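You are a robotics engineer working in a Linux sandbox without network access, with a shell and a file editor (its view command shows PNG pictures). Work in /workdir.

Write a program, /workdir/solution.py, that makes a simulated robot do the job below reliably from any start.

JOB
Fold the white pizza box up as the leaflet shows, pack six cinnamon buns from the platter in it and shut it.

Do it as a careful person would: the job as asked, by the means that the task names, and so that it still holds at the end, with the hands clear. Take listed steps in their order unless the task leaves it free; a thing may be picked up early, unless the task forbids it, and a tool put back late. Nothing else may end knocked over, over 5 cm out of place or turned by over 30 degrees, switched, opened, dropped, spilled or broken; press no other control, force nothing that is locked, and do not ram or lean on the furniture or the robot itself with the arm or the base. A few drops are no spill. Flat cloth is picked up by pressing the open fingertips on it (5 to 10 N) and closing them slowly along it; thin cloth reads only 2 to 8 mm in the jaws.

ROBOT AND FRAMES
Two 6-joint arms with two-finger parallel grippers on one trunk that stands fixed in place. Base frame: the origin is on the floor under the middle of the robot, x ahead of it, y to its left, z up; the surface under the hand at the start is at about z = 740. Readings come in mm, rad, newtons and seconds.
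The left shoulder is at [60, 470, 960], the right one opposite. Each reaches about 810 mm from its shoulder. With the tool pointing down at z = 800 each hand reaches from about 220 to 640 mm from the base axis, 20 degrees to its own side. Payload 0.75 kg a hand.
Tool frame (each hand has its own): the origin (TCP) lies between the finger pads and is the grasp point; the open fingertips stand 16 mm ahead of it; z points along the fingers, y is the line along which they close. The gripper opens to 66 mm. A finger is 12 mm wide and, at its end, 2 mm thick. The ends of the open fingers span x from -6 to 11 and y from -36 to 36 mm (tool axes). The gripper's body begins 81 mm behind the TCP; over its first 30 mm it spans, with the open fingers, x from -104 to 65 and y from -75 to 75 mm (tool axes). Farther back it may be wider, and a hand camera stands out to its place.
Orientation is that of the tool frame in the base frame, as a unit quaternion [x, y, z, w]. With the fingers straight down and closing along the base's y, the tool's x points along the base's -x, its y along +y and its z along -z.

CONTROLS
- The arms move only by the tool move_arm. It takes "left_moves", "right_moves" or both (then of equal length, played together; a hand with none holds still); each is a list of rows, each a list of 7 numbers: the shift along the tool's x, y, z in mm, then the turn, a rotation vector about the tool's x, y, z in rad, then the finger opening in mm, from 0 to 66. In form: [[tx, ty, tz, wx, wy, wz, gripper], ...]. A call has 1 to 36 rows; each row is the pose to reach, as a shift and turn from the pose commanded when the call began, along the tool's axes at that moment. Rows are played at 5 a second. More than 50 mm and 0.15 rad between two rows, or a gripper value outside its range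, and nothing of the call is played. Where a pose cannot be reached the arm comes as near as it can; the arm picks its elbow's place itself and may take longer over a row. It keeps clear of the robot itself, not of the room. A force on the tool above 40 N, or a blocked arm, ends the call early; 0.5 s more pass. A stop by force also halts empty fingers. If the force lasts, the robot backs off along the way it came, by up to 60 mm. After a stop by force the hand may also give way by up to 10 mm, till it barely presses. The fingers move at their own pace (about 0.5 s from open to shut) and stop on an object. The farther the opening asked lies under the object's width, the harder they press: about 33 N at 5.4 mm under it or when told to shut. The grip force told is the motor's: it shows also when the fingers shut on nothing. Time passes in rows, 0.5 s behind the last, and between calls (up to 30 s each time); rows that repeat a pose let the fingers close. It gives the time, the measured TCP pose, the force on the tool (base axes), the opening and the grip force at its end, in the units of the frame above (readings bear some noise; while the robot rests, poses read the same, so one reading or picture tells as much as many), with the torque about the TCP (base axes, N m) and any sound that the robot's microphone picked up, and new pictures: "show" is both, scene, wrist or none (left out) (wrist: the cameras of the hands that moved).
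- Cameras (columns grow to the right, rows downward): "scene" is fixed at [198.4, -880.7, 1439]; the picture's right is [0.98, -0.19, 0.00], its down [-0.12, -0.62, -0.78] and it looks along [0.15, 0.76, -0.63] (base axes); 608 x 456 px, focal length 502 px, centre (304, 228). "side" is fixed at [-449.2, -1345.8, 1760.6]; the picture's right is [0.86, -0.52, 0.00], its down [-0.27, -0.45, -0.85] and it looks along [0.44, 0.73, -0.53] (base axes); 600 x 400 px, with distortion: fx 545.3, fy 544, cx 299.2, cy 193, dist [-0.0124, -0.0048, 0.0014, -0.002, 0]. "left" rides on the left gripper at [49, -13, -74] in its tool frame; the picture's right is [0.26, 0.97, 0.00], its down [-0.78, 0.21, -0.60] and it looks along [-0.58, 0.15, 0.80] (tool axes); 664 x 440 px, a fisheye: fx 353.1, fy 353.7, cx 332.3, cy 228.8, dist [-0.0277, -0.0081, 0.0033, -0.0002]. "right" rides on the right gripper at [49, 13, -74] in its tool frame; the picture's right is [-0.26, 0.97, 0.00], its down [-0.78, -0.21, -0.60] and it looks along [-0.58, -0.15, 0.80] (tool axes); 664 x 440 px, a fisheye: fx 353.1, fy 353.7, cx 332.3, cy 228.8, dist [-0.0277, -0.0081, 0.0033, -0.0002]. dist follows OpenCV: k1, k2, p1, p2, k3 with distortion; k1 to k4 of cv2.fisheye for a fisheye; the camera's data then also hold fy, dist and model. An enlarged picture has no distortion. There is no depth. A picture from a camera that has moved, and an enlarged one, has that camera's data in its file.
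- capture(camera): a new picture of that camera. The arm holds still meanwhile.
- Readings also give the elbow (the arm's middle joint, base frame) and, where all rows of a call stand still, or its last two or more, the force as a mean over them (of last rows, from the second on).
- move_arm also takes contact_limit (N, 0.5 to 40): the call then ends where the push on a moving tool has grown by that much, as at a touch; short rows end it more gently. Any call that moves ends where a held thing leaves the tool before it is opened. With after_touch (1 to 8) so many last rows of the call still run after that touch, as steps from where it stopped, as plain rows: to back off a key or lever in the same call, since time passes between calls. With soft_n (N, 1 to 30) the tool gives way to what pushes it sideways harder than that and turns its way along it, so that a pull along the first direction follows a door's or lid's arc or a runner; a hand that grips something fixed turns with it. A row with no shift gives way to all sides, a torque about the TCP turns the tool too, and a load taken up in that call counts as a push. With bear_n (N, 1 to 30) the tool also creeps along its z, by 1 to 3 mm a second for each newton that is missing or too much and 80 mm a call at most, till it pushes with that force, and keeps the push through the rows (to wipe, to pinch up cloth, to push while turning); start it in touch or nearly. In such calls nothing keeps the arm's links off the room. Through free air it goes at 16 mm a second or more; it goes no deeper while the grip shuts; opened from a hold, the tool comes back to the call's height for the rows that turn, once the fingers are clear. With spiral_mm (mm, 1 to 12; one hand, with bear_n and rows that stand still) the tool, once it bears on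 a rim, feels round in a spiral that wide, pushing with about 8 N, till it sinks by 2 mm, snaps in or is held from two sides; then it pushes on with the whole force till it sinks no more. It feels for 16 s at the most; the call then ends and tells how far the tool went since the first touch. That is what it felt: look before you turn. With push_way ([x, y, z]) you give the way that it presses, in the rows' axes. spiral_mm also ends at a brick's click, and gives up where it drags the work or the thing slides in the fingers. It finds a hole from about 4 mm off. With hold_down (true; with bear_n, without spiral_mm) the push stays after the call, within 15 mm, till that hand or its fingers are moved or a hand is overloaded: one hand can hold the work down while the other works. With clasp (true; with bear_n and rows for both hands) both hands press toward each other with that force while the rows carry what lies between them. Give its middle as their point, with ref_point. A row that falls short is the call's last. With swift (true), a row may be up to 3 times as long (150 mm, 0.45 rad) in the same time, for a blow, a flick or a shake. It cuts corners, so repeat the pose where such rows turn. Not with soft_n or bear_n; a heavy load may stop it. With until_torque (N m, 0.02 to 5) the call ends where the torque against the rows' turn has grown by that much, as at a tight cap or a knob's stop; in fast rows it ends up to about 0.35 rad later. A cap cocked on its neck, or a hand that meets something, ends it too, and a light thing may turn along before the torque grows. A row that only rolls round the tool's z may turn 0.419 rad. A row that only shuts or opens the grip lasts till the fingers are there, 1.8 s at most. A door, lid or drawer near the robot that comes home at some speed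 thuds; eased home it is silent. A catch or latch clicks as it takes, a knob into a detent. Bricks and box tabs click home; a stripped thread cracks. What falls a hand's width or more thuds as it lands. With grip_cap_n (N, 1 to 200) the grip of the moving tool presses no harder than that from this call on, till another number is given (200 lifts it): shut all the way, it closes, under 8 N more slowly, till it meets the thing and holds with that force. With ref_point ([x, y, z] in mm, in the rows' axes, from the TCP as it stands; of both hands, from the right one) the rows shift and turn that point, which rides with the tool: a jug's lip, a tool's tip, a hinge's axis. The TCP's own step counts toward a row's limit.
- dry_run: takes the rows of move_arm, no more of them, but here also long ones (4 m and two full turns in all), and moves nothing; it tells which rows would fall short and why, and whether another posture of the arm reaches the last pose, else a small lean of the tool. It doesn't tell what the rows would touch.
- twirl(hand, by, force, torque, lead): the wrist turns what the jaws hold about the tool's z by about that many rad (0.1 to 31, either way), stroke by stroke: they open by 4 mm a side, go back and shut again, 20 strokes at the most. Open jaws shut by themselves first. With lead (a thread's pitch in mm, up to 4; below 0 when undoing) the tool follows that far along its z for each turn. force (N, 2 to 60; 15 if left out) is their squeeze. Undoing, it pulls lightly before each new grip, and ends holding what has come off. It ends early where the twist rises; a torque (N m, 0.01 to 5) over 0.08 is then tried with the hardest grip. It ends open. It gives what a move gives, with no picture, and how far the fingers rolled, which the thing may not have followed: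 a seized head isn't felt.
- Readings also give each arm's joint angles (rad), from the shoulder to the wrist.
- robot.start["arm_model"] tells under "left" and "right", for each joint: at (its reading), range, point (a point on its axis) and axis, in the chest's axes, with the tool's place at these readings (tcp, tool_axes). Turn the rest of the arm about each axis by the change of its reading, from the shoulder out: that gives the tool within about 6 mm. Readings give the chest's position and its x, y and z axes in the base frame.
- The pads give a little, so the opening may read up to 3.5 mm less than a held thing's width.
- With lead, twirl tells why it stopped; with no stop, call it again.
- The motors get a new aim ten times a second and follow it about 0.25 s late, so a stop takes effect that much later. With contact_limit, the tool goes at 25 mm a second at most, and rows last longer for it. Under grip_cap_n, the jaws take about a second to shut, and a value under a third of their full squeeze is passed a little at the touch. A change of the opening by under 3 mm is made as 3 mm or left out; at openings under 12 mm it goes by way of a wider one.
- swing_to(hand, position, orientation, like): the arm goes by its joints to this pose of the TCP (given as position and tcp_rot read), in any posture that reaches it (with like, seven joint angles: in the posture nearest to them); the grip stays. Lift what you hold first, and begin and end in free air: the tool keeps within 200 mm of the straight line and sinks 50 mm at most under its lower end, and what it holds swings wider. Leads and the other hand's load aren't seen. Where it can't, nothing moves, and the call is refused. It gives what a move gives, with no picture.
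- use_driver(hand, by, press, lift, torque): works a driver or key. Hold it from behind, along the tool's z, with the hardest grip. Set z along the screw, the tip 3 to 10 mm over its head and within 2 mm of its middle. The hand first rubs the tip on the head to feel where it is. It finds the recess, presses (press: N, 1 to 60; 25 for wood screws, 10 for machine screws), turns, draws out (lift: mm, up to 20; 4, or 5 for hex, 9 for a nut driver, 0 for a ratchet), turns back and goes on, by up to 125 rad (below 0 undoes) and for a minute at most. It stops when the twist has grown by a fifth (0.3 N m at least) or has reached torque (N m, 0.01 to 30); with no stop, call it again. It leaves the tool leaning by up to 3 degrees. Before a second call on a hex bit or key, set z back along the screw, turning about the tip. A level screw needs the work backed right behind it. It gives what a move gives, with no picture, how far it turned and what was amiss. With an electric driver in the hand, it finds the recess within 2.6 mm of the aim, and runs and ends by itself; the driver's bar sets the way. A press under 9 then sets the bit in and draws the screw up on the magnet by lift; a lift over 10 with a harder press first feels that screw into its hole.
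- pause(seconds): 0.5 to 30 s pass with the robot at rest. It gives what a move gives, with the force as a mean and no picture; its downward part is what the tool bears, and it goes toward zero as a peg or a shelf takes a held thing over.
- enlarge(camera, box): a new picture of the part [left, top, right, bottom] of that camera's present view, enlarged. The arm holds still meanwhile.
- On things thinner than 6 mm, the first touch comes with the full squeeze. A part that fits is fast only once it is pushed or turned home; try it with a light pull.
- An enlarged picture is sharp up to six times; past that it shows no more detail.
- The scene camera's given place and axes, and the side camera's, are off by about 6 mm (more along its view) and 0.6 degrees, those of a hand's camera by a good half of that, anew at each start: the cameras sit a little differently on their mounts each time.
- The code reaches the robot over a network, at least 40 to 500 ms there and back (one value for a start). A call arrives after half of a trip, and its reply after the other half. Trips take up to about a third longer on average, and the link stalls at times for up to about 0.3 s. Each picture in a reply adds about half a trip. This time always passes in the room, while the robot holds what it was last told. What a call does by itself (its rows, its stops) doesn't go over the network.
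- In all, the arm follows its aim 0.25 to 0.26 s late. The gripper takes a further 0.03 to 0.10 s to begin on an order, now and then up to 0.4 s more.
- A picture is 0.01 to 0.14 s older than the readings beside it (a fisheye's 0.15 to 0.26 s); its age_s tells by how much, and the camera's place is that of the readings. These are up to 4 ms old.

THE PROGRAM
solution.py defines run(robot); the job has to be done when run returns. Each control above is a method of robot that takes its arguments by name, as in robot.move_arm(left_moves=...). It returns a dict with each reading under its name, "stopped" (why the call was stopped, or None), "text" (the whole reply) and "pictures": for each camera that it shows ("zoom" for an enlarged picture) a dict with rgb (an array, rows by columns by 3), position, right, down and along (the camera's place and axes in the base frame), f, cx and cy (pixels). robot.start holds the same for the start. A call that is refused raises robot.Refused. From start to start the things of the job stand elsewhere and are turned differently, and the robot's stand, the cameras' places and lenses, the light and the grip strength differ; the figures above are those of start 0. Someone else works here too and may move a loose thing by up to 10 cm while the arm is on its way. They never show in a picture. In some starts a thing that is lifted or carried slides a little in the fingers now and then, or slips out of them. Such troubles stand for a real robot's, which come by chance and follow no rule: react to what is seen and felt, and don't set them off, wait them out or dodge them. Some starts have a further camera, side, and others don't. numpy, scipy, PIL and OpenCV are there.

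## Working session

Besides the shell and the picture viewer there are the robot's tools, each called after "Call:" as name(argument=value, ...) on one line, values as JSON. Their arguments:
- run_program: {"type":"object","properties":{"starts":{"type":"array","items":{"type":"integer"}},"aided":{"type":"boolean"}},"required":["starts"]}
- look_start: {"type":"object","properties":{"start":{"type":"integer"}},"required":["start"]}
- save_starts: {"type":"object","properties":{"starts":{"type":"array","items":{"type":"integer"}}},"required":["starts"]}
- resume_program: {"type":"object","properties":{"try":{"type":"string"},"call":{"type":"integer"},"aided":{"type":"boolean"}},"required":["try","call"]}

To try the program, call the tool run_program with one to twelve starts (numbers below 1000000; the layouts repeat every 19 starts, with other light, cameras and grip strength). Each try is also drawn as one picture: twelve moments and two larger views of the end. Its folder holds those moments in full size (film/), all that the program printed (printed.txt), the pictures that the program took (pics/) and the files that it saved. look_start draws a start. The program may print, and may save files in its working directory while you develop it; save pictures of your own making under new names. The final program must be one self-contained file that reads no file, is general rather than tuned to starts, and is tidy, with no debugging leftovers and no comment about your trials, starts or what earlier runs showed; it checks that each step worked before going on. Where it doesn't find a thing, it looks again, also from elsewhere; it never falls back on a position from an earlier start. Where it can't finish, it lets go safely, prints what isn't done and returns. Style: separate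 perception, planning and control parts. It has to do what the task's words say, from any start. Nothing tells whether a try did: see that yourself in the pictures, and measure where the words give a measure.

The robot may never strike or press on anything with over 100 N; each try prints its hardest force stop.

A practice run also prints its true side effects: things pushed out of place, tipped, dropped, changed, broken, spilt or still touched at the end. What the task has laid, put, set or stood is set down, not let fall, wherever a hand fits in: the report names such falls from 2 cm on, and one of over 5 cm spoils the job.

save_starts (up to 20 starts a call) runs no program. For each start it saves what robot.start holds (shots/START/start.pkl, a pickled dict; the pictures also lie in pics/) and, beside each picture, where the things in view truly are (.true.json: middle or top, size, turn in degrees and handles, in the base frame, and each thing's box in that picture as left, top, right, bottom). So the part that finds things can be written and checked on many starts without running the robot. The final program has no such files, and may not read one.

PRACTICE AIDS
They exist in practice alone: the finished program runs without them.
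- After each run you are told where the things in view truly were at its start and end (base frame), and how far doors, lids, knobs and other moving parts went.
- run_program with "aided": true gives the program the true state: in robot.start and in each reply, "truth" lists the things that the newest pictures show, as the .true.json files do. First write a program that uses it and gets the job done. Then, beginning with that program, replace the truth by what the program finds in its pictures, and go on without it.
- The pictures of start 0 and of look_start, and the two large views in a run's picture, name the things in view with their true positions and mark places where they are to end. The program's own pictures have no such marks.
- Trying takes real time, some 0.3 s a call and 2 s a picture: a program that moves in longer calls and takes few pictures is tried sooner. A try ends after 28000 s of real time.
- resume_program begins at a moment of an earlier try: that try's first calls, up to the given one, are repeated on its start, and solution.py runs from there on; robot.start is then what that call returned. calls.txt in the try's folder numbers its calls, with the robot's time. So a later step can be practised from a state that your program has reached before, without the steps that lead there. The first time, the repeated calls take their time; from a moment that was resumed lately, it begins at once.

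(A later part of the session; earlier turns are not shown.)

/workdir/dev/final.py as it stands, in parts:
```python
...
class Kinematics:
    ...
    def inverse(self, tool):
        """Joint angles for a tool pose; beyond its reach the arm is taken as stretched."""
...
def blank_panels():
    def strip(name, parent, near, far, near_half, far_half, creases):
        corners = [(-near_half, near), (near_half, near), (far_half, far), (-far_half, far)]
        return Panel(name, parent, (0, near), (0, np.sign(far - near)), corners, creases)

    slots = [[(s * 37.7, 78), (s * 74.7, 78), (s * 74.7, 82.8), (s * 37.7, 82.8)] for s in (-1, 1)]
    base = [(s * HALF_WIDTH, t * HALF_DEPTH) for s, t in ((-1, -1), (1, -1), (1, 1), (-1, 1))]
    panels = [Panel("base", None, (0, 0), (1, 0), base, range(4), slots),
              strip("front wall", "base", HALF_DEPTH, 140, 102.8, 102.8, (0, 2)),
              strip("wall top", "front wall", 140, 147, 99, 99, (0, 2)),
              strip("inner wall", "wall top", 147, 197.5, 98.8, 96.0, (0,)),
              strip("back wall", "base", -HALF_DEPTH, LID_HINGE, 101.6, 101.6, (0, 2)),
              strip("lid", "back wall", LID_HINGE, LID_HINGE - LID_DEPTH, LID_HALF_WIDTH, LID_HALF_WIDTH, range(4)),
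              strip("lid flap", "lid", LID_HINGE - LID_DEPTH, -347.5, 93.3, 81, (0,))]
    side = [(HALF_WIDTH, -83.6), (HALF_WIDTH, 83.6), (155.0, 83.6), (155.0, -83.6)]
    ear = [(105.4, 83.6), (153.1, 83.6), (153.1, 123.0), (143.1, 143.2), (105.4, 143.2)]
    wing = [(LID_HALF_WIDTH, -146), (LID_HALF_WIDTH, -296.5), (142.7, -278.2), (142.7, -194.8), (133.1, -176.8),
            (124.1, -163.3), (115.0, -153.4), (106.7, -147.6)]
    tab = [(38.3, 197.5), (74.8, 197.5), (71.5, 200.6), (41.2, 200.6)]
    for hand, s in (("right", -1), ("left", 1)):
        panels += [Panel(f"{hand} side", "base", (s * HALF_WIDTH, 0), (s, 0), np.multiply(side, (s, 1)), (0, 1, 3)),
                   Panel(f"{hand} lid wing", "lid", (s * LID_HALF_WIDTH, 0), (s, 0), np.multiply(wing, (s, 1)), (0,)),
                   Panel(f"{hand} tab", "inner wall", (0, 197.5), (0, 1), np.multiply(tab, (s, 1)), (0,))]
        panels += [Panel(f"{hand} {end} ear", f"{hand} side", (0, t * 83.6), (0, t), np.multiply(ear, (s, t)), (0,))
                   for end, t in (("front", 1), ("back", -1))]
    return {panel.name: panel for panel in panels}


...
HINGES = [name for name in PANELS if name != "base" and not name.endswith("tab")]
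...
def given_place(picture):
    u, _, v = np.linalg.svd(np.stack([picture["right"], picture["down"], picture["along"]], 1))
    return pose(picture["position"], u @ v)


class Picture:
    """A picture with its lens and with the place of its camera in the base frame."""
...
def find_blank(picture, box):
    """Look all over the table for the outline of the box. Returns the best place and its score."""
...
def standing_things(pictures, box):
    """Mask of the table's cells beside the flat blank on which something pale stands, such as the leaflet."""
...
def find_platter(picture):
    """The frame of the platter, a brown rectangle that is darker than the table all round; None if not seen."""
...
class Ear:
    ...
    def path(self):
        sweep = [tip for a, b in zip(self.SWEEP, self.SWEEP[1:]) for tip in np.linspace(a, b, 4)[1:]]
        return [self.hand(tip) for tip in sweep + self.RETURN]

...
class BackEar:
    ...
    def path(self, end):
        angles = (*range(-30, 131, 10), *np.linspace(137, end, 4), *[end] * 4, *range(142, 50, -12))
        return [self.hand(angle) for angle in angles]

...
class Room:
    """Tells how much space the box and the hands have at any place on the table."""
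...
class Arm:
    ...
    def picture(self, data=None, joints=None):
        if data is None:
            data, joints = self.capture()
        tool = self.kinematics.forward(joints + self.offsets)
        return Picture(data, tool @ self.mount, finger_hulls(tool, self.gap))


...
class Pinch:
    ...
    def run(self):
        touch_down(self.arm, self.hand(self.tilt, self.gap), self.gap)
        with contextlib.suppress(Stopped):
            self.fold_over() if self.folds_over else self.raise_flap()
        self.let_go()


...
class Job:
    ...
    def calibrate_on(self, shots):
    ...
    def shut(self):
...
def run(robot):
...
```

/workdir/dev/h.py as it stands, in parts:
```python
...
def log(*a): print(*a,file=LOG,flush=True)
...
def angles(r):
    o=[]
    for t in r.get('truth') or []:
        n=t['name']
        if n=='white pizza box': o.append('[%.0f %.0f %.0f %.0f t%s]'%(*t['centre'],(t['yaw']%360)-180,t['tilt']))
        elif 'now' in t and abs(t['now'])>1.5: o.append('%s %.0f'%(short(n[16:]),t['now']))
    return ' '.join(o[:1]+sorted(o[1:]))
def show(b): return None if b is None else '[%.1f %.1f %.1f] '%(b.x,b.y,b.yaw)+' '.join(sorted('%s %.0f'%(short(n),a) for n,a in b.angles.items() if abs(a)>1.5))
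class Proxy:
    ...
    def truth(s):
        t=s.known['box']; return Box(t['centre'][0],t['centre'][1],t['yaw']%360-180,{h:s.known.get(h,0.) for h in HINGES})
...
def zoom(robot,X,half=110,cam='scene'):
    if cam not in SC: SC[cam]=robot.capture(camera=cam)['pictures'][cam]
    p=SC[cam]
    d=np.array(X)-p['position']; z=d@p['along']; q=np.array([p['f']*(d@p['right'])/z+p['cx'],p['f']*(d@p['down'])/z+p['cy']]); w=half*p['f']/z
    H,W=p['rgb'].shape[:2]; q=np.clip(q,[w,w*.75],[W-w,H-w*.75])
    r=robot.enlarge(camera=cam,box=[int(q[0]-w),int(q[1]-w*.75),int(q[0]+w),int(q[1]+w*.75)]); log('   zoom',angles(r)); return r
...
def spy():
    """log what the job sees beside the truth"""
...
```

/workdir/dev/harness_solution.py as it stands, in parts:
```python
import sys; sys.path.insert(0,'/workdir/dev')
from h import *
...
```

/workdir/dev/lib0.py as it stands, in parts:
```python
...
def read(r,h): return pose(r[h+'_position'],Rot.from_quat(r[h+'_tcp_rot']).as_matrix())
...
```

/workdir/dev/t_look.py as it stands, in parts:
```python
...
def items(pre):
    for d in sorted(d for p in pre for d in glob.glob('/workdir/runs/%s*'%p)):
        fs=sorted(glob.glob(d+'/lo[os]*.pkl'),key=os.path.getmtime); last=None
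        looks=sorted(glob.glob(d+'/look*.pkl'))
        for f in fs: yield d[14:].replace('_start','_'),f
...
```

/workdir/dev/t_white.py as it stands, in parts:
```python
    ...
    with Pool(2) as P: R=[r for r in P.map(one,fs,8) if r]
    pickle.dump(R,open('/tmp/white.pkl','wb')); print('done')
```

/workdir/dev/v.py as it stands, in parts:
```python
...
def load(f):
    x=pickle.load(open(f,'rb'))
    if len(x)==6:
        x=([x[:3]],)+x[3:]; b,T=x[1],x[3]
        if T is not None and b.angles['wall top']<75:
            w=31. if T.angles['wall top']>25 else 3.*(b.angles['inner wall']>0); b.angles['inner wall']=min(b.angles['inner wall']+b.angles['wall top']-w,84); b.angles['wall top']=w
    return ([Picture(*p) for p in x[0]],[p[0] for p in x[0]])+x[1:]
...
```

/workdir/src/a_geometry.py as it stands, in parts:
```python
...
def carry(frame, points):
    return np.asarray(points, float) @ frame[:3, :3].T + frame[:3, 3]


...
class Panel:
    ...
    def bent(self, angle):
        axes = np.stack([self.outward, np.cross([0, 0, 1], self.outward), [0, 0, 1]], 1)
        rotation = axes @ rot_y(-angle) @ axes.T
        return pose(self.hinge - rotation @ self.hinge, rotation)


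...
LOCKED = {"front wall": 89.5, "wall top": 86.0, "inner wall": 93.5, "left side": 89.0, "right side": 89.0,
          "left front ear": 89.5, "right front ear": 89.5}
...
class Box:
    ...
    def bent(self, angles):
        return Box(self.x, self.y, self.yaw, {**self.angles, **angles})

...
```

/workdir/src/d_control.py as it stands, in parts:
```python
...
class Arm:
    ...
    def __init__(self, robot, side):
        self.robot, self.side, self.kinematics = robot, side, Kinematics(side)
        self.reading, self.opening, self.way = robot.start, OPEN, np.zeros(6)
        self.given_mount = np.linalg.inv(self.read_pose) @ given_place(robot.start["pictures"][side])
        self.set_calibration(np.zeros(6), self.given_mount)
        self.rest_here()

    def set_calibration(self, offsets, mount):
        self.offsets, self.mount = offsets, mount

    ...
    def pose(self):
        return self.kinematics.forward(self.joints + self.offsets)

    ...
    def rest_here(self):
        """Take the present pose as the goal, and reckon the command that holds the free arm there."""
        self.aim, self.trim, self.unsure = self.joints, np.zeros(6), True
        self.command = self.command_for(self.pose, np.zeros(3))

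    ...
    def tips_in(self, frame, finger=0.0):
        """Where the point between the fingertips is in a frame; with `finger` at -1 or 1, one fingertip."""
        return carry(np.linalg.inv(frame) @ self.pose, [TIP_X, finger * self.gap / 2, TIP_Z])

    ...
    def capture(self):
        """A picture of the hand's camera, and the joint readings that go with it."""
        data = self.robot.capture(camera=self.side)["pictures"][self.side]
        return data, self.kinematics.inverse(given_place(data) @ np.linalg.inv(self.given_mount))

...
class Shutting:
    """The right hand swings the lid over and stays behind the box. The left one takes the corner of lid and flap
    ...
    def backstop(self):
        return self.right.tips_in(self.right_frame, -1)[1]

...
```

View /tmp/m.png

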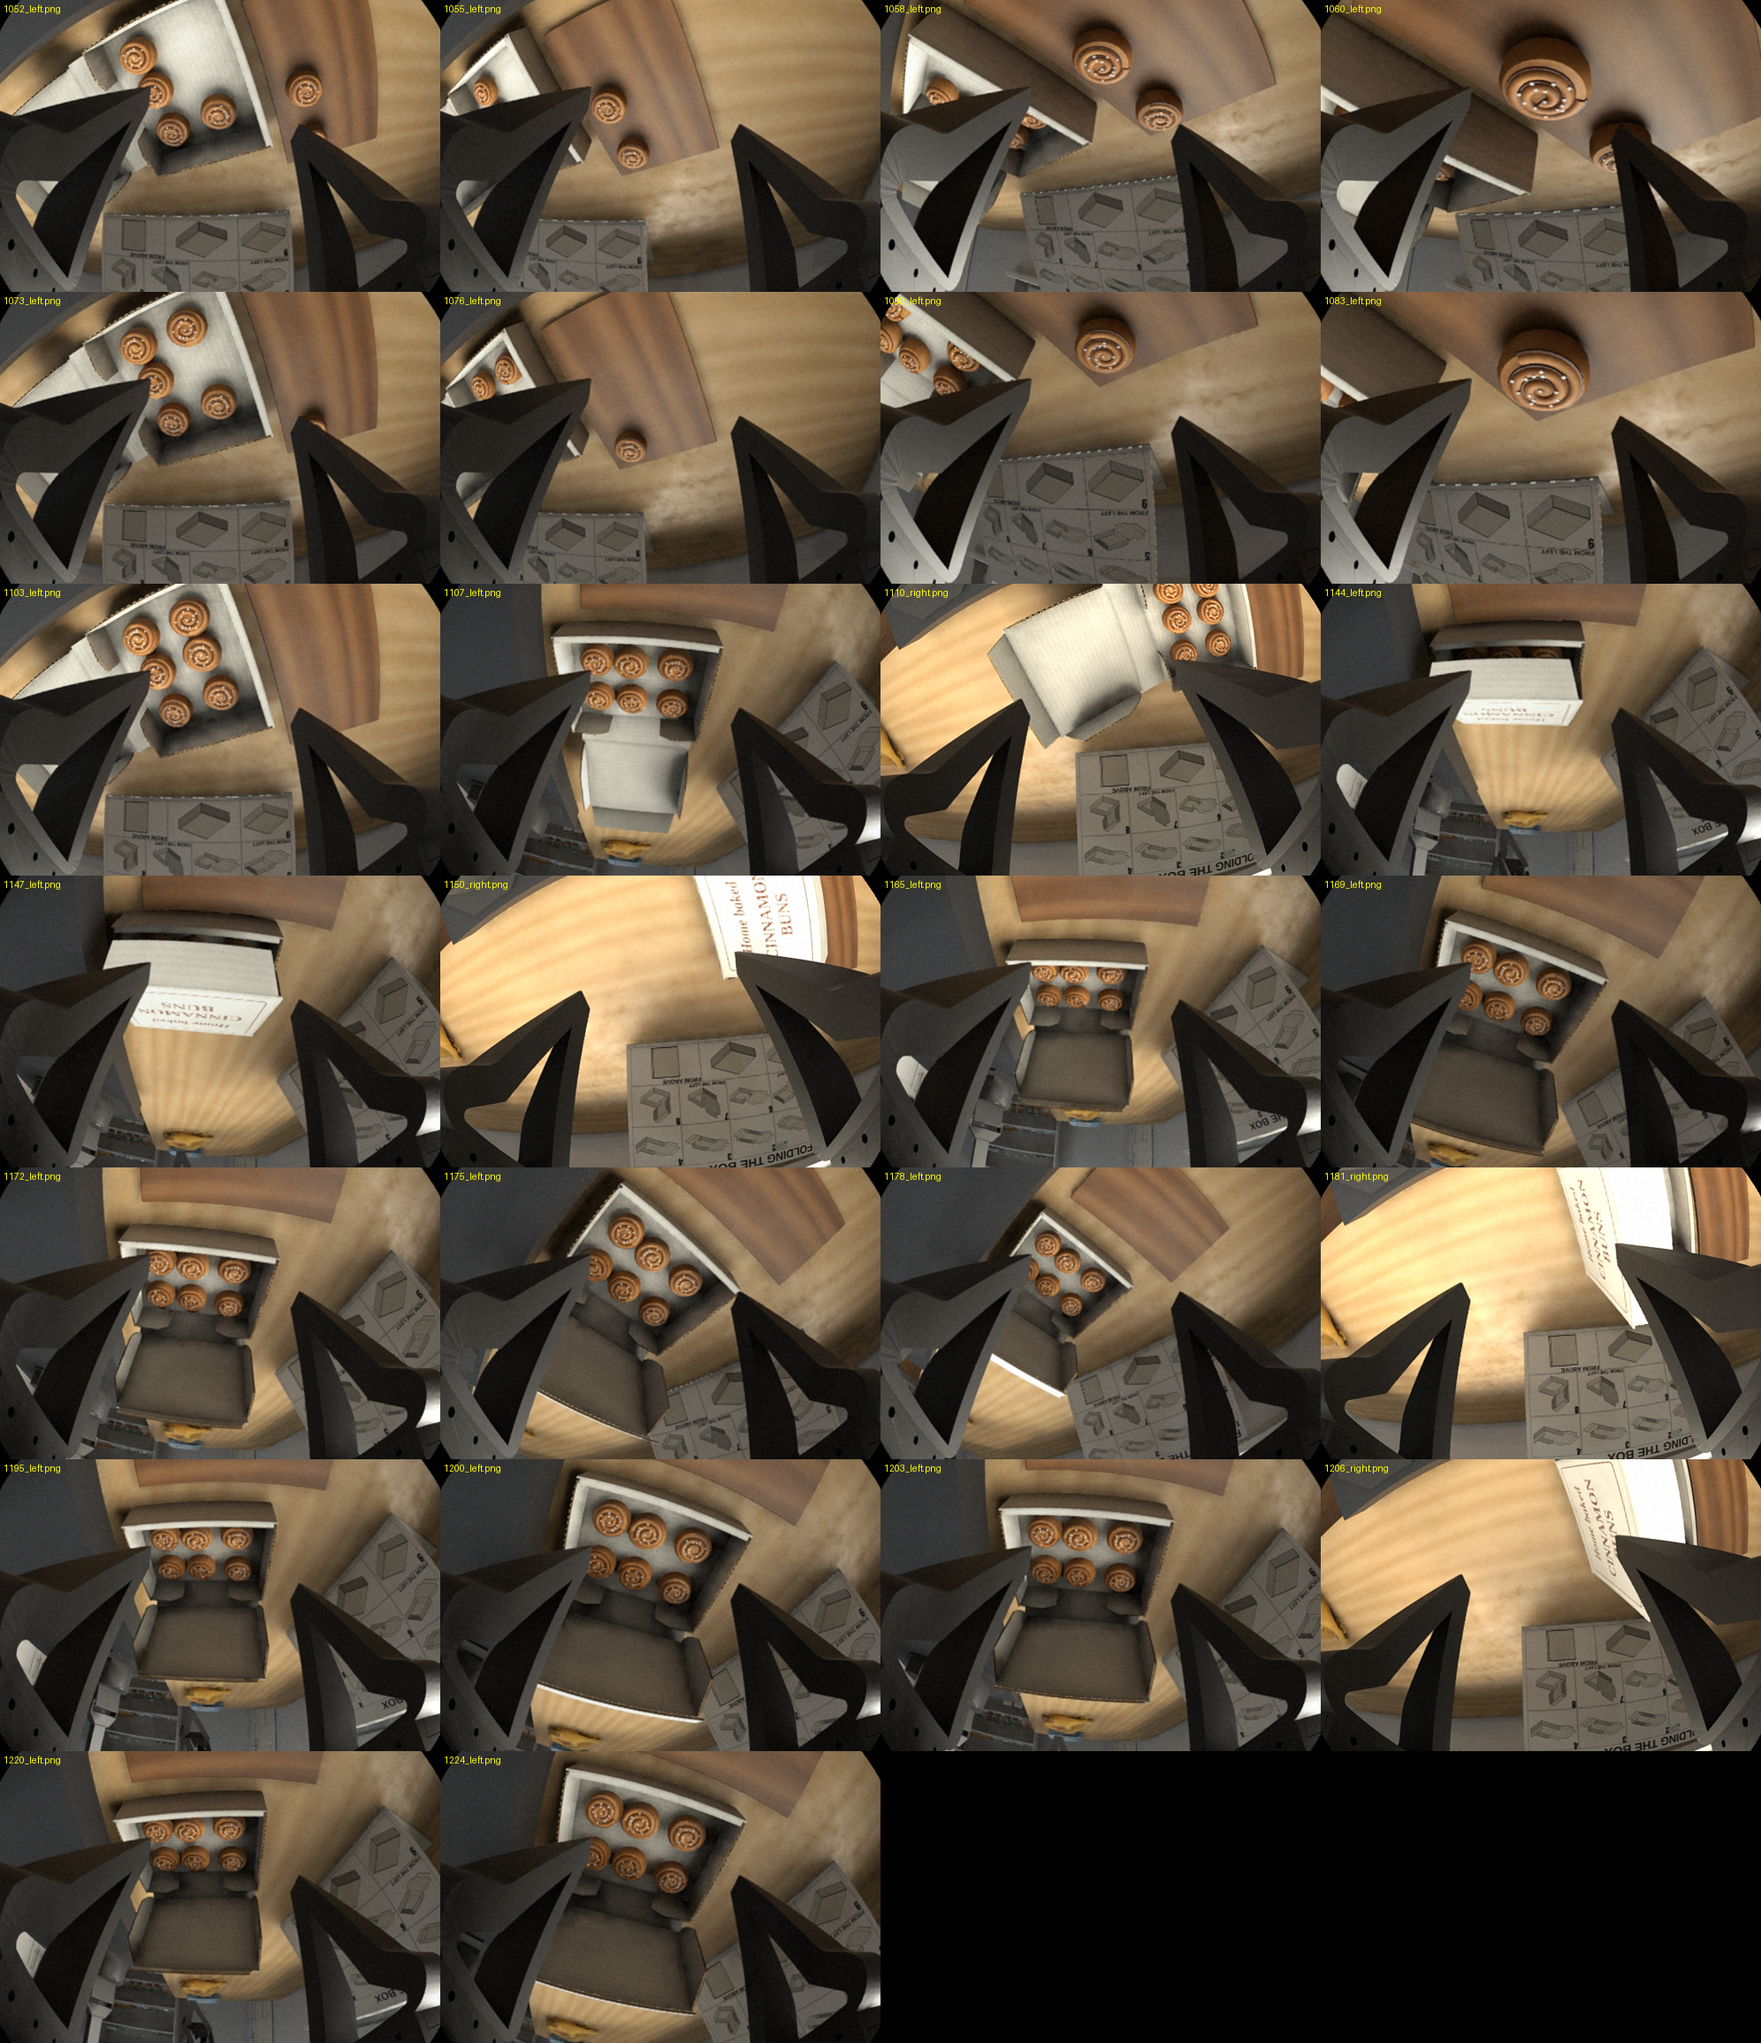

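```bash
cd /workdir; cat runs/093_start81/pics/1103_left.json; echo; ls runs/093_start81/pics | sort -n | head -44 | grep png | tr '\n' ' '; grep -n capture runs/093_start81/calls.txt | head -20 | tr '\n' ' '; python3 - <<'E'
import pickle,numpy as np,sys
sys.path.insert(0,'/workdir/dev')
from final import *
R=pickle.load(open('/tmp/white.pkl','rb')); print(len(R))
short=lambda n:''.join(w[0] for w in n.split())
ang=lambda B,k:B.angles[k]+(B.angles['wall top'] if k=='inner wall' else 0)
for v in R[0][3]:
    lost=[f[14:].replace('_start','_').replace('/look',':')[:-4] for f,T,w,o in R if not o[v]['ok']]
    ok=[(f,T,w,o[v]) for f,T,w,o in R if o[v]['ok']]
    e=np.array([ang(o['b'],k)-ang(T,k) for f,T,w,o in ok for k in w]); ag=np.array([o['ag'] for *_,o in ok]); fl=np.array([o['flap'] for f,T,w,o in ok if w])
    oth=np.array([max(abs(ang(o['b'],k)-ang(T,k)) for k in HINGES if k not in w and k!='wall top') for f,T,w,o in ok])
    d=np.array([np.hypot(o['b'].x-T.x,o['b'].y-T.y) for f,T,w,o in ok]); z=np.array([o['z']-740 for *_,o in ok])
    print(v,'lost',len(lost),lost[:8],'\n   angle med %.2f >4:%d >8:%d'%(np.median(abs(e)),(abs(e)>4).sum(),(abs(e)>8).sum()),'ag',np.percentile(ag,[1,5,50]).round(2),'flap',np.percentile(fl,[1,5,50]).round(2),'other>8:%d >15:%d'%((oth>8).sum(),(oth>15).sum()),'d',np.percentile(d,[50,99,100]).round(1),'z',z.mean().round(2),z.std().round(2))
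E
```

```text
{"position": [225.4, -18.9, 1041.1], "right": [0.2622, 0.9643, 0.0363], "down": [0.7484, -0.2269, 0.6233], "along": [0.6092, -0.1363, -0.7811], "f": 353.1, "cx": 332.3, "cy": 228.8, "fy": 353.7, "dist": [-0.0277, -0.0081, 0.0033, -0.0002], "model": "fisheye", "age_s": 0.201}
000_left.png 000_right.png 000_scene.png 000_side.png 003_right.png 004_scene.png 005_side.png 008_right.png 010_right.png 012_right.png 015_right.png 017_right.png 019_right.png 022_right.png 027_left.png 029_left.png 031_left.png 034_left.png 036_left.png 038_left.png 042_left.png 046_left.png 3:3 4.7 s capture 4:4 4.8 s capture 5:5 7.5 s capture 7:7 14.1 s capture 9:9 16.0 s capture 11:11 17.8 s capture 13:13 20.7 s capture 15:15 23.0 s capture 17:17 24.7 s capture 19:19 26.3 s capture 23:23 33.1 s capture 25:25 35.0 s capture 27:27 36.9 s capture 29:29 39.1 s capture 31:31 41.0 s capture 33:33 42.7 s capture 36:36 47.2 s capture 39:39 63.1 s capture 44:44 74.6 s capture 45:45 74.8 s capture 912
lin lost 1 ['086_21:0167'] 
   angle med 0.54 >4:8 >8:7 ag [0.78 0.83 0.91] flap [0.61 0.72 0.94] other>8:6 >15:2 d [ 4.2 10.9 11.4] z 0.18 0.62
g5k45 lost 1 ['086_21:0167'] 
   angle med 0.79 >4:15 >8:7 ag [0.79 0.84 0.91] flap [0.58 0.74 0.93] other>8:7 >15:2 d [ 4.1 10.8 11.5] z 0.41 0.62
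g5k55 lost 1 ['086_21:0167'] 
   angle med 0.81 >4:14 >8:6 ag [0.81 0.86 0.93] flap [0.6  0.74 0.95] other>8:7 >15:2 d [ 4.1 10.8 11.5] z 0.41 0.63
g7k5 lost 1 ['086_21:0167'] 
   angle med 0.68 >4:13 >8:7 ag [0.8  0.85 0.92] flap [0.61 0.74 0.94] other>8:8 >15:2 d [ 4.2 10.8 11.6] z 0.31 0.63
```

```bash
cd /workdir; cat > dev/revive.py <<'E'
"""calibration of an unaided try, from its saved pictures: python3 dev/revive.py 093_start81 -> dev/ck/cal093_start81.pkl"""
import sys,glob,json,pickle,re; sys.path.insert(0,'/workdir/dev')
from final import *
from PIL import Image
def data(f):
    d=json.load(open(f[:-3]+'json')); d={k:np.array(v) if isinstance(v,list) else v for k,v in d.items()}; d['rgb']=np.array(Image.open(f).convert('RGB')); return d
def revive(run):
    fs=sorted(glob.glob('/workdir/runs/%s/pics/*.png'%run),key=lambda f:int(re.search(r'pics/(\d+)',f)[1]))
    st=pickle.load(open('/workdir/shots/%s/start.pkl'%run.split('start')[1],'rb'))
    class R: start=st
    J=Job(R); pick=lambda n:[data(f) for f in fs if f.endswith(n+'.png')][1:] 
    fs=fs[:30]; right,left=pick('right'),pick('left')
    shot=lambda A,d:(d,A.kinematics.inverse(given_place(d)@np.linalg.inv(A.given_mount)))
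    ps=[Picture(d) for d in pick('scene')+pick('side')]+[J.right.picture(*shot(J.right,right[0]))]
    J.box=max((find_blank(p,J.box) for p in ps),key=lambda f:f[1])[0]
    shots={J.left:[shot(J.left,d) for d in left[:7]],J.right:[shot(J.right,d) for d in right[1:8]]}
    print(run,J.calibrate_on(shots),J.box.x,J.box.y,J.box.yaw,np.degrees(J.left.offsets).round(1),np.degrees(J.right.offsets).round(1))
    room=Room(standing_things([A.picture(*s) for A in shots for s in shots[A]],J.box),find_platter(J.left.picture(*shot(J.left,left[7]))))
    pickle.dump(({A.side:(A.offsets,A.mount) for A in shots},room),open('/workdir/dev/ck/cal%s.pkl'%run,'wb'))
if __name__=='__main__':
    for r in sys.argv[1:]: revive(r)
E
ls shots | tr '\n' ' '
```

```text
0 1 10 11 12 13 14 15 16 17 18 2 3 4 5 6 7 8 9 
```

Call:
save_starts(starts=[81])

```text
shots/81: start.pkl, pics/000_scene.true.json, pics/000_right.true.json, pics/000_left.true.json, pics/000_side.true.json
```

```bash
cd /workdir; python3 dev/revive.py 093_start81; cat >> dev/h.py <<'E'

def revived(robot,run,angles={}):
    """a Job at a resumed moment of an unaided try"""
    robot=Proxy(robot); J=Job(robot); cal,J.room=pickle.load(open('/workdir/dev/ck/cal%s.pkl'%run,'rb'))
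    st0=pickle.load(open('/workdir/shots/%s/start.pkl'%run.split('start')[1],'rb'))
    for A in (J.left,J.right):
        A.given_mount=np.linalg.inv(pose(st0[A.side+'_position'],Rotation.from_quat(st0[A.side+'_tcp_rot']).as_matrix()))@given_place(st0['pictures'][A.side])
        A.set_calibration(*cal[A.side]); A.rest_here()
    return J
E
sed -i 's/self.given_mount = np.linalg.inv(self.read_pose) @ given_place(robot.start\["pictures"\]\[side\])/&/' src/d_control.py
cat > solution.py <<'E'
import sys; sys.path.insert(0,'/workdir/dev')
from h import *
spy()
def run(robot):
    st0=pickle.load(open('/workdir/shots/81/start.pkl','rb'))
    robot.start.setdefault('pictures',{})
    for k,v in st0['pictures'].items(): robot.start['pictures'].setdefault(k,v)
    J=revived(robot,'093_start81'); R=J.robot
    R.capture(camera='scene'); R.capture(camera='left'); R.capture(camera='side')
    J.box=R.truth().bent({}); log(show(J.box)); J.frame=J.box.frame
    Proxy.verbose=True
    for n in ('swing_over','bend_flap','let_flap_go','press_home'):
        def w(n,f):
            def g(s,*a):
                if n=='let_flap_go': zoom(R,carry(J.box.frame,[0,20,70]),170)
                r=f(s,*a); zoom(R,carry(J.box.frame,[0,20,70]),170); return r
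            return g
        setattr(Shutting,n,w(n,getattr(Shutting,n)))
    ld=Shutting.lead
    def lead(s,p,*a,**k):
        ld(s,p,*a,**k); log('     lead to',np.round(p[-1]),'front',s.left.tips_in(s.left_frame,1),'rear',s.left.tips_in(s.left_frame,-1),'back %.1f'%s.backstop())
    Shutting.lead=lead
    try: J.shut()
    except Exception: log(traceback.format_exc())
E
```

```text
093_start81 True 403.68417410102853 -260.2693940288035 -21.817442069875497 [ 1.4 -0.4  0.4 -3.1 -2.1  0.9] [-1.2 -0.  -0.4  2.5 -2.  -0. ]
```

Call:
resume_program(try="093_start81", call=1040, aided=true)

```text
start 81: the program ran to its end; ended at 1677 s after 18 calls; force stops 4, the hardest at 48 N; side effects: none; picture: runs/095_start81/film.png
truly, at the start (base frame, mm): white pizza box middle [394.0, -260.0, 741.0], turned 158.0 degrees; cinnamon bun middle [428.0, 146.0, 762.0], turned 2.0 degrees; white pizza box inside top [394.0, -261.0, 743.0], turned 158.0 degrees; cinnamon bun middle [258.0, 133.0, 762.0], turned 94.0 degrees; cinnamon bun middle [265.0, 49.0, 762.0], turned 161.0 degrees; cinnamon bun middle [343.0, 140.0, 762.0], turned -132.0 degrees; cinnamon bun middle [434.0, 62.0, 762.0], turned 69.0 degrees; cinnamon bun middle [349.0, 56.0, 762.0], turned -65.0 degrees; platter middle [346.0, 98.0, 745.0], turned -86.0 degrees; white pizza box front wall middle [436.0, -155.0, 741.0], turned to -0.0 degrees (shut 90.0, open 0.0); white pizza box right front ear middle [317.0, -108.0, 741.0], turned to -0.0 degrees (shut 90.0, open 0.0); white pizza box right side middle [275.0, -213.0, 741.0], turned to 0.0 degrees (shut 90.0, open 0.0); white pizza box wall top middle [447.0, -127.0, 741.0], turned to -0.0 degrees (shut 90.0, open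 0.0); white pizza box inner wall middle [458.0, -99.0, 741.0], turned to -0.0 degrees (shut 90.0, open 0.0); white pizza box back wall middle [353.0, -365.0, 741.0], turned to -0.0 degrees (shut 90.0, open 0.0); white pizza box right back ear middle [234.0, -317.0, 741.0], turned to 0.0 degrees (shut 90.0, open 0.0)
truly, at the end (base frame, mm): white pizza box middle [312.0, -101.0, 741.0], turned -174.0 degrees; cinnamon bun middle [373.0, -136.0, 755.0], turned -93.0 degrees; white pizza box inside top [312.0, -103.0, 743.0], turned -174.0 degrees; cinnamon bun middle [256.0, -144.0, 755.0], turned 87.0 degrees; cinnamon bun middle [309.0, -140.0, 755.0], turned -143.0 degrees; cinnamon bun middle [363.0, -66.0, 755.0], turned 5.0 degrees; cinnamon bun middle [251.0, -76.0, 755.0], turned -122.0 degrees; cinnamon bun middle [301.0, -74.0, 755.0], turned 78.0 degrees; white pizza box lid flap middle [341.0, -389.0, 855.0], turned to 45.8 degrees (shut 90.0, open 0.0); white pizza box wall top middle [304.0, -18.0, 795.0], turned to 82.4 degrees (shut 90.0, open 0.0); white pizza box front wall middle [303.0, -15.0, 768.0], turned to 89.5 degrees (shut 90.0, open 0.0); white pizza box inner wall middle [304.0, -22.0, 769.0], turned to 96.8 degrees (shut 90.0, open 0.0); white pizza box left front ear middle [376.0, -11.0, 768.0], turned to 89.6 degrees (shut 90.0, open 0.0); platter middle [346.0, 95.0, 745.0], turned -85.0 degrees; white pizza box left side middle [414.0, -91.0, 768.0], turned to 89.1 degrees (shut 90.0, open 0.0); white pizza box right lid wing middle [237.0, -312.0, 820.0], turned to 91.6 degrees (shut 90.0, open 0.0)
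truly, parts that move: white pizza box front wall turns from 90 (shut) to 0 (open) degrees: -0 at the start, -0.1 to 91.3 on the way, 89.5 at the end; white pizza box right front ear turns from 90 (shut) to 0 (open) degrees: -0 at the start, -6.9 to 98.9 on the way, 89.6 at the end; white pizza box right side turns from 90 (shut) to 0 (open) degrees: 0 at the start, 0 to 138.3 on the way, 89 at the end; white pizza box wall top turns from 90 (shut) to 0 (open) degrees: -0 at the start, -0.6 to 83.7 on the way, 82.4 at the end; white pizza box inner wall turns from 90 (shut) to 0 (open) degrees: -0 at the start, -0 to 152.4 on the way, 96.8 at the end; white pizza box back wall turns from 90 (shut) to 0 (open) degrees: -0 at the start, -0.1 to 26.1 on the way, 26.1 at the end; white pizza box right back ear turns from 90 (shut) to 0 (open) degrees: 0 at the start, -6.9 to 86.9 on the way, 86.8 at the end; white pizza box left side turns from 90 (shut) to 0 (open) degrees: 0 at the start, 0 to 143.7 on the way, 89.1 at the end
```

```bash
cd /workdir; cat runs/095_start81/log.txt | cut -c1-250; grep -h "^look 9[0-9][0-9] r\|^look 10[0-9][0-9] r" runs/092_*/log.txt | cut -c1-120 | head -20
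```

```text
[312.0 -101.0 6.0] fw 90 iw 97 lf 46 lfe 90 ls 89 rfe 90 rs 89 wt 82
  . 4 l t1622 F6,-17,2 g 66.0 0.1   [312 -101 741 6 t0] fw 90 iw 97 lf 46 lfe 90 ls 89 rfe 90 rs 89 wt 82
  . 5 l t1625 F8,-12,2 g 66.0 0.1   [312 -101 741 6 t0] fw 90 iw 97 lf 46 lfe 90 ls 89 rfe 90 wt 82
   LOST 6
  . 7 l t1629 F6,-9,0 g 66.0 0.0   [312 -101 741 6 t0] fw 90 iw 97 lf 46 lfe 90 ls 89 rfe 90 wt 82
  . 8 l t1631 F-1,4,-2 g 66.0 0.0   [312 -101 741 6 t0] fw 90 iw 97 lf 46 lfe 90 rbe 87 rfe 90 rs 89 wt 82
   LOST 9
   LOST 9
   LOST 9
  . 10 l t1645 F4,-12,5 g 66.0 0.1   [312 -101 741 6 t0] fw 90 iw 97 lf 46 lfe 90 rbe 87 rfe 90 rs 89 wt 82
  . 11 l t1646 F-1,0,-5 g 66.0 0.0   [312 -101 741 6 t0] fw 90 iw 97 lf 46 lfe 90 rfe 90 rlw 92 wt 82
   LOST 12
   LOST 12
   LOST 12
  . 13 l t1660 F-1,2,-4 g 66.0 0.0   [312 -101 741 6 t0] fw 90 iw 97 lf 46 lfe 90 rfe 90 rlw 92 wt 82
  . 14 l t1662 F-5,17,-7 g 66.0 0.0   [312 -101 741 6 t0] fw 90 iw 97 lf 46 lfe 90 rfe 90 rlw 92 rs 89 wt 82
   LOST 15
   LOST 15
   LOST 15
  . 16 l t1673 F-3,16,-6 g 66.0 0.0   [312 -101 741 6 t0] fw 90 iw 97 lf 46 lfe 90 rfe 90 rlw 92 rs 89 wt 82
  . 17 l t1677 F10,-18,7 g 66.0 0.2   [312 -101 741 6 t0] fw 90 iw 97 lf 46 lfe 90 ls 89 rfe 90 wt 82
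   LOST 18
   LOST 18
   LOST 18
Traceback (most recent call last):
  File "solution.py", line 23, in run
    try: J.shut()
         ~~~~~~^^
  File "/workdir/dev/final.py", line 2204, in shut
    self.look(self.left, ["back wall"])
    ~~~~~~~~~^^^^^^^^^^^^^^^^^^^^^^^^^^
  File "/workdir/dev/h.py", line 77, in g
    r=f(*a,**k)
  File "/workdir/dev/final.py", line 1897, in look
    raise Failed("the box was lost from sight")
final.Failed: the box was lost from sight

look 1029 r t1793 [314 -93 4] d3,5,0 z0.2 a0.0,-0.0 wt 86/81 iw 94/98
look 951 r t1689 [327 -94 8] d-2,1,1 z0.1 a0.0,-0.0 
look 991 r t1550 [313 -93 4] d5,2,1 z1.1 a0.0,0.0 wt 86/81 iw 94/98
look 982 r t1599 [320 -94 2] d1,-1,0 z0.4 a-0.0,-0.0 
look 909 r t1652 [313 -99 8] d9,-1,-1 z1.0 a0.0,0.1 wt 86/82 bw 26/25
look 1088 r t1936 [313 -98 8] d9,-0,-0 z0.5 a0.0,-0.0 wt 86/82 iw 94/97
look 1001 r t1745 [315 -95 5] d-2,-1,-0 z0.4 a-0.0,-0.0 wt 86/82 iw 94/98
look 1030 r t1689 [323 -92 9] d1,2,-0 z0.1 a0.0,-0.0 
look 985 r t1967 [324 -72 0] d-0,4,1 z0.6 a-0.0,-0.0 
look 1045 r t1722 [308 -87 2] d-3,-2,-0 z-0.0 a0.0,-0.0 wt 86/82 iw 94/97
look 994 r t1777 [316 -92 1] d1,2,-0 z0.0 a0.0,-0.0 
look 992 r t1782 [318 -102 8] d3,3,1 z-0.2 a-0.0,-0.0 
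```

```bash
cd /workdir; python3 - <<'E'
s=open('solution.py').read()
s=s.replace("J.box=R.truth().bent({})","J.box=R.truth().bent({**LOCKED,'back wall':26.,'lid':0.,'lid flap':46.,'left lid wing':90.,'right lid wing':90.,'left back ear':87.,'right back ear':87.})")
open('solution.py','w').write(s)
E
```

```text
(no output)
```

Call:
resume_program(try="093_start81", call=1040, aided=true)

```text
start 81: the program ran to its end; ended at 1688 s after 47 calls; force stops 0; side effects: none; picture: runs/096_start81/film.png
truly, at the start (base frame, mm): white pizza box middle [394.0, -260.0, 741.0], turned 158.0 degrees; cinnamon bun middle [428.0, 146.0, 762.0], turned 2.0 degrees; white pizza box inside top [394.0, -261.0, 743.0], turned 158.0 degrees; cinnamon bun middle [258.0, 133.0, 762.0], turned 94.0 degrees; cinnamon bun middle [265.0, 49.0, 762.0], turned 161.0 degrees; cinnamon bun middle [343.0, 140.0, 762.0], turned -132.0 degrees; cinnamon bun middle [434.0, 62.0, 762.0], turned 69.0 degrees; cinnamon bun middle [349.0, 56.0, 762.0], turned -65.0 degrees; platter middle [346.0, 98.0, 745.0], turned -86.0 degrees; white pizza box front wall middle [436.0, -155.0, 741.0], turned to -0.0 degrees (shut 90.0, open 0.0); white pizza box right front ear middle [317.0, -108.0, 741.0], turned to -0.0 degrees (shut 90.0, open 0.0); white pizza box right side middle [275.0, -213.0, 741.0], turned to 0.0 degrees (shut 90.0, open 0.0); white pizza box wall top middle [447.0, -127.0, 741.0], turned to -0.0 degrees (shut 90.0, open 0.0); white pizza box inner wall middle [458.0, -99.0, 741.0], turned to -0.0 degrees (shut 90.0, open 0.0); white pizza box back wall middle [353.0, -365.0, 741.0], turned to -0.0 degrees (shut 90.0, open 0.0); white pizza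 box right back ear middle [234.0, -317.0, 741.0], turned to 0.0 degrees (shut 90.0, open 0.0)
truly, at the end (base frame, mm): white pizza box middle [310.0, -94.0, 741.0], turned -174.0 degrees; cinnamon bun middle [371.0, -131.0, 755.0], turned -93.0 degrees; white pizza box inside top [310.0, -96.0, 743.0], turned -174.0 degrees; cinnamon bun middle [253.0, -138.0, 755.0], turned 86.0 degrees; cinnamon bun middle [307.0, -134.0, 755.0], turned -143.0 degrees; cinnamon bun middle [361.0, -59.0, 755.0], turned 5.0 degrees; cinnamon bun middle [249.0, -69.0, 755.0], turned -122.0 degrees; cinnamon bun middle [299.0, -68.0, 755.0], turned 78.0 degrees; white pizza box wall top middle [302.0, -11.0, 795.0], turned to 82.2 degrees (shut 90.0, open 0.0); white pizza box lid middle [311.0, -101.0, 794.0], turned to 92.8 degrees (shut 90.0, open 0.0); platter middle [346.0, 95.0, 745.0], turned -85.0 degrees; white pizza box back wall middle [319.0, -182.0, 768.0], turned to 87.6 degrees (shut 90.0, open 0.0); white pizza box front wall middle [301.0, -8.0, 768.0], turned to 89.5 degrees (shut 90.0, open 0.0); white pizza box inner wall middle [302.0, -15.0, 769.0], turned to 97.0 degrees (shut 90.0, open 0.0); white pizza box lid flap middle [303.0, -19.0, 771.0], turned to 86.9 degrees (shut 90.0, open 0.0); white pizza box left back ear middle [390.0, -170.0, 768.0], turned to 89.5 degrees (shut 90.0, open 0.0)
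truly, parts that move: white pizza box front wall turns from 90 (shut) to 0 (open) degrees: -0 at the start, -0 to 90.5 on the way, 89.5 at the end; white pizza box right front ear turns from 90 (shut) to 0 (open) degrees: -0 at the start, -0 to 90.1 on the way, 89.6 at the end; white pizza box right side turns from 90 (shut) to 0 (open) degrees: 0 at the start, 0 to 89 on the way, 89 at the end; white pizza box wall top turns from 90 (shut) to 0 (open) degrees: -0 at the start, -0 to 83.6 on the way, 82.2 at the end; white pizza box inner wall turns from 90 (shut) to 0 (open) degrees: -0 at the start, -0 to 97 on the way, 97 at the end; white pizza box back wall turns from 90 (shut) to 0 (open) degrees: -0 at the start, -0 to 90.5 on the way, 87.6 at the end; white pizza box right back ear turns from 90 (shut) to 0 (open) degrees: 0 at the start, 0 to 90 on the way, 89.4 at the end; white pizza box left front ear turns from 90 (shut) to 0 (open) degrees: 89.6 at the start, 89.6 to 89.6 on the way, 89.6 at the end
```

```bash
cd /workdir; cat runs/096_start81/log.txt | sed -E 's/ (fw 90|iw 9.|lfe 90|rfe 90|ls 89|rs 89|wt 8.)//g' | cut -c1-220 | head -150
```

```text
[312.0 -101.0 6.0] bw 26 lbe 87 lf 46 llw 90 rbe 87 rlw 90
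  . 4 l t1622 F6,-16,2 g 66.0 0.1   [312 -101 741 6 t0] lf 46 rbe 87
  . 5 l t1625 F8,-12,1 g 66.0 0.0   [312 -101 741 6 t0] lf 46
look 6 l t1625 [312 -101 6] d10,1,-0 z0.3 a-0.0,0.0/82
  . 7 r t1628 F1,0,-0 g 66.0 0.1   [312 -101 741 6 t0] lf 46
  . 8 r t1631 F-5,-6,-5 g 66.0 0.0   [312 -101 741 6 t0] lf 46 rlw 92
look 9 r t1631 [312 -101 6] d11,1,-0 z0.4 a-0.0,0.0/82
  . 10 l t1636 F2,-1,3 g 0.0 17.1   [312 -101 741 6 t0] lbe 88
  . 11 l t1638 F-4,6,5 g 0.0 17.2   [312 -101 741 6 t0] lbe 88
  . 12 l t1639 F-1,4,23 g 0.0 16.7   [312 -101 741 6 t0] lbe 88
  . 13 r t1642 F2,-1,4 g 66.0 0.0   [312 -101 741 6 t0] lf 46
  . 14 r t1643 F1,0,3 g 66.0 0.1   [312 -101 741 6 t0] lf 46
  . 15 r t1644 F2,-4,8 g 65.8 0.1   [312 -101 741 6 t0] lf 46
  . 16 r t1651 F-6,-7,4 g 61.2 0.0   [312 -101 741 6 t0] bw 90 l 57 lbe 90 lf 46
  . 17 r t1652 F0,-4,-6 g 61.4 0.2   [312 -101 741 6 t0] bw 90 l 59 lbe 90 lf 46
  . 18 r t1653 F0,-7,-7 g 62.0 1.7   [312 -101 742 6 t0] bw 90 l 59 lbe 90 lf 46
  . 19 r t1654 F-4,-8,3 g 62.2 1.8   [312 -101 741 6 t0] bw 90 l 59 lbe 90 lf 46
  swing_over None l t1639 e0,0,-1 F-1,4,23 g 0.0 16.7 [312 -101 741 6 t0] lbe 88
   zoom [312 -101 741 6 t0] bw 90 l 59 lbe 90 lf 46
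  backstop uvh 1,-88,46 r t1654 e1,0,-0 F-4,-8,3 g 62.2 1.8 [312 -101 741 6 t0] bw 90 l 59 lbe 90 lf 46
  . 22 l t1655 F5,-6,-6 g 0.0 16.9   [310 -98 741 6 t0] bw 90 l 58 lbe 90 lf 46 rbe 90
  . 23 l t1657 F1,1,-6 g 0.0 17.2   [310 -97 741 6 t0] bw 90 l 58 lbe 90 lf 46 llw 90 rbe 90 rlw 92
     lead to [118 175] front [  1.5 116.7 177.8] rear [  1.5 116.7 177.8] back -87.6
  . 24 l t1659 F-5,8,2 g 43.7 0.0   [310 -97 741 6 t0] bw 90 l 58 lbe 90 lf 46 llw 90 rbe 90 rlw 92
     lead to [ 74. 152.] front [  0.9  73.8 154.8] rear [  0.9  41.4 184.2] back -87.6
  . 25 l t1660 F1,0,3 g 43.7 0.0   [310 -97 741 6 t0] bw 90 l 58 lbe 90 lf 46 llw 90 rbe 90 rlw 92
  . 26 l t1661 F8,-9,-3 g 43.7 0.1   [310 -97 741 6 t0] bw 90 l 58 lbe 90 lf 46 llw 90 rbe 90 rlw 92
  . 27 l t1662 F-6,7,1 g 43.7 0.1   [310 -97 741 6 t0] bw 90 l 58 lbe 90 lf 46 llw 90 rbe 90 rlw 92
  . 28 l t1664 F-5,11,5 g 43.8 0.6   [310 -97 741 6 t0] bw 90 l 60 lbe 90 lf 77 llw 90 rbe 90 rlw 92
   pressed l t1664 e-1,-0,-1 F-5,11,5 g 43.8 0.6 [310 -97 741 6 t0] bw 90 l 60 lbe 90 lf 77 llw 90 rbe 90 rlw 92
     lead to [ 72. 126.] front [ -1.4  72.1 125.3] rear [ -1.4  39.6 154.6] back -87.6
  bend_flap None l t1664 e-1,-0,-1 F-5,11,5 g 43.8 0.6 [310 -97 741 6 t0] bw 90 l 60 lbe 90 lf 77 llw 90 rbe 90 rlw 92
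   zoom [310 -97 741 6 t0] bw 90 l 60 lbe 90 lf 77 llw 90 rbe 90 rlw 92
  . 30 l t1665 F0,4,7 g 44.2 1.3   [310 -97 741 6 t0] bw 89 l 69 lbe 90 lf 103 rbe 90
     lead to [ 72. 100.] front [-1.4 72.  99.5] rear [ -1.4  39.  129. ] back -87.6
  . 31 l t1667 F-1,3,6 g 31.2 1.9   [310 -97 741 6 t0] bw 88 l 76 lbe 90 lf 108 rbe 90
     lead to [72. 82.] front [-1.4 73.8 80.8] rear [ -1.4  50.5 101.6] back -87.6
  . 32 l t1668 F-1,3,6 g 31.3 2.2   [310 -97 741 6 t0] bw 88 l 83 lbe 90 lf 111 rbe 90
     lead to [72. 66.] front [-1.4 74.2 63.2] rear [-1.3 50.9 84. ] back -87.6
   zoom [310 -97 741 6 t0] bw 88 l 83 lbe 90 lf 111 rbe 90
  . 34 l t1670 F-5,11,2 g 57.8 0.1   [310 -95 741 6 t0] bw 87 l 82 lbe 89 lf 93 rbe 89
     lead to [49 82] front [  0.9 102.1  62.1] rear [ 1.2 47.7 81.8] back -87.6
   zoom [310 -95 741 6 t0] bw 87 l 82 lbe 89 lf 93 rbe 89
  tuck True l t1670 e1,-1,-0 F-5,11,2 g 57.8 0.1 [310 -95 741 6 t0] bw 87 l 82 lbe 89 lf 93 rbe 89
  . 36 l t1672 F-1,2,5 g 57.8 0.0   [310 -94 741 6 t0] bw 88 l 91 lbe 90 lf 89
     lead to [50 62] front [  0.7 105.7  41.6] rear [ 0.7 51.3 61. ] back -87.6
  . 37 r t1673 F-1,-1,-6 g 65.5 0.1   [310 -94 741 6 t0] bw 88 l 91 lbe 90 lf 88
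  . 38 r t1674 F-0,-0,-6 g 65.5 0.1   [310 -94 741 6 t0] l 91 lf 88 llw 90
  . 39 l t1675 F-1,1,4 g 57.8 0.1   [310 -94 741 6 t0] l 93 lf 87 llw 90
     lead to [50. 58.] front [  0.9 105.6  36.5] rear [ 0.9 51.2 56. ] back -83.2
  . 40 l t1677 F1,0,-6 g 57.8 0.0   [310 -94 741 6 t0] l 93 lf 87 llw 90
  press_home None l t1677 e2,-1,1 F1,0,-6 g 57.8 0.0 [310 -94 741 6 t0] l 93 lf 87 llw 90
   zoom [310 -94 741 6 t0] l 93 lf 87 llw 90
  . 42 r t1678 F1,-0,-6 g 65.5 0.0   [310 -94 741 6 t0] l 93 lf 87 llw 90
  . 43 l t1679 F0,-1,-6 g 57.8 0.0   [310 -94 741 6 t0] l 93 lf 87 llw 90
  . 44 l t1680 F0,-0,-6 g 57.8 0.1   [310 -94 741 6 t0] l 93 lf 87 llw 90
  . 45 l t1684 F1,-1,-5 g 65.9 0.1   [310 -94 741 6 t0] bw 88 l 93 lbe 90 lf 87
  . 46 l t1688 F1,-3,-4 g 65.9 0.0   [310 -94 741 6 t0] bw 88 l 93 lbe 90 lf 87
is_shut True 88+92 [310 -94 741 6 t0] bw 88 l 93 lbe 90 lf 87
```

```bash
cd /workdir; cp solution.py dev/x_shut81.py; cat > solution.py <<'E'
import sys; sys.path.insert(0,'/workdir/dev')
from h import *
spy()
def run(robot):
    st0=pickle.load(open('/workdir/shots/81/start.pkl','rb'))
    robot.start.setdefault('pictures',{})
    for k,v in st0['pictures'].items(): robot.start['pictures'].setdefault(k,v)
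    J=revived(robot,'093_start81'); R=J.robot
    log(robot.start['text'])
    for c in ('scene','left','right','side'): log(c,angles(R.capture(camera=c)))
    T=R.truth()
    for cam in ('scene','side'): zoom(R,carry(T.frame,[0,20,60]),150,cam)
    for A in (J.left,J.right): log(A.side,A.tips_in(T.frame,1),A.tips_in(T.frame,-1),A.gap)
    log([ (t['name'],t.get('centre'),t.get('tilt')) for t in R.last['truth']])
E
```

```text
(no output)
```

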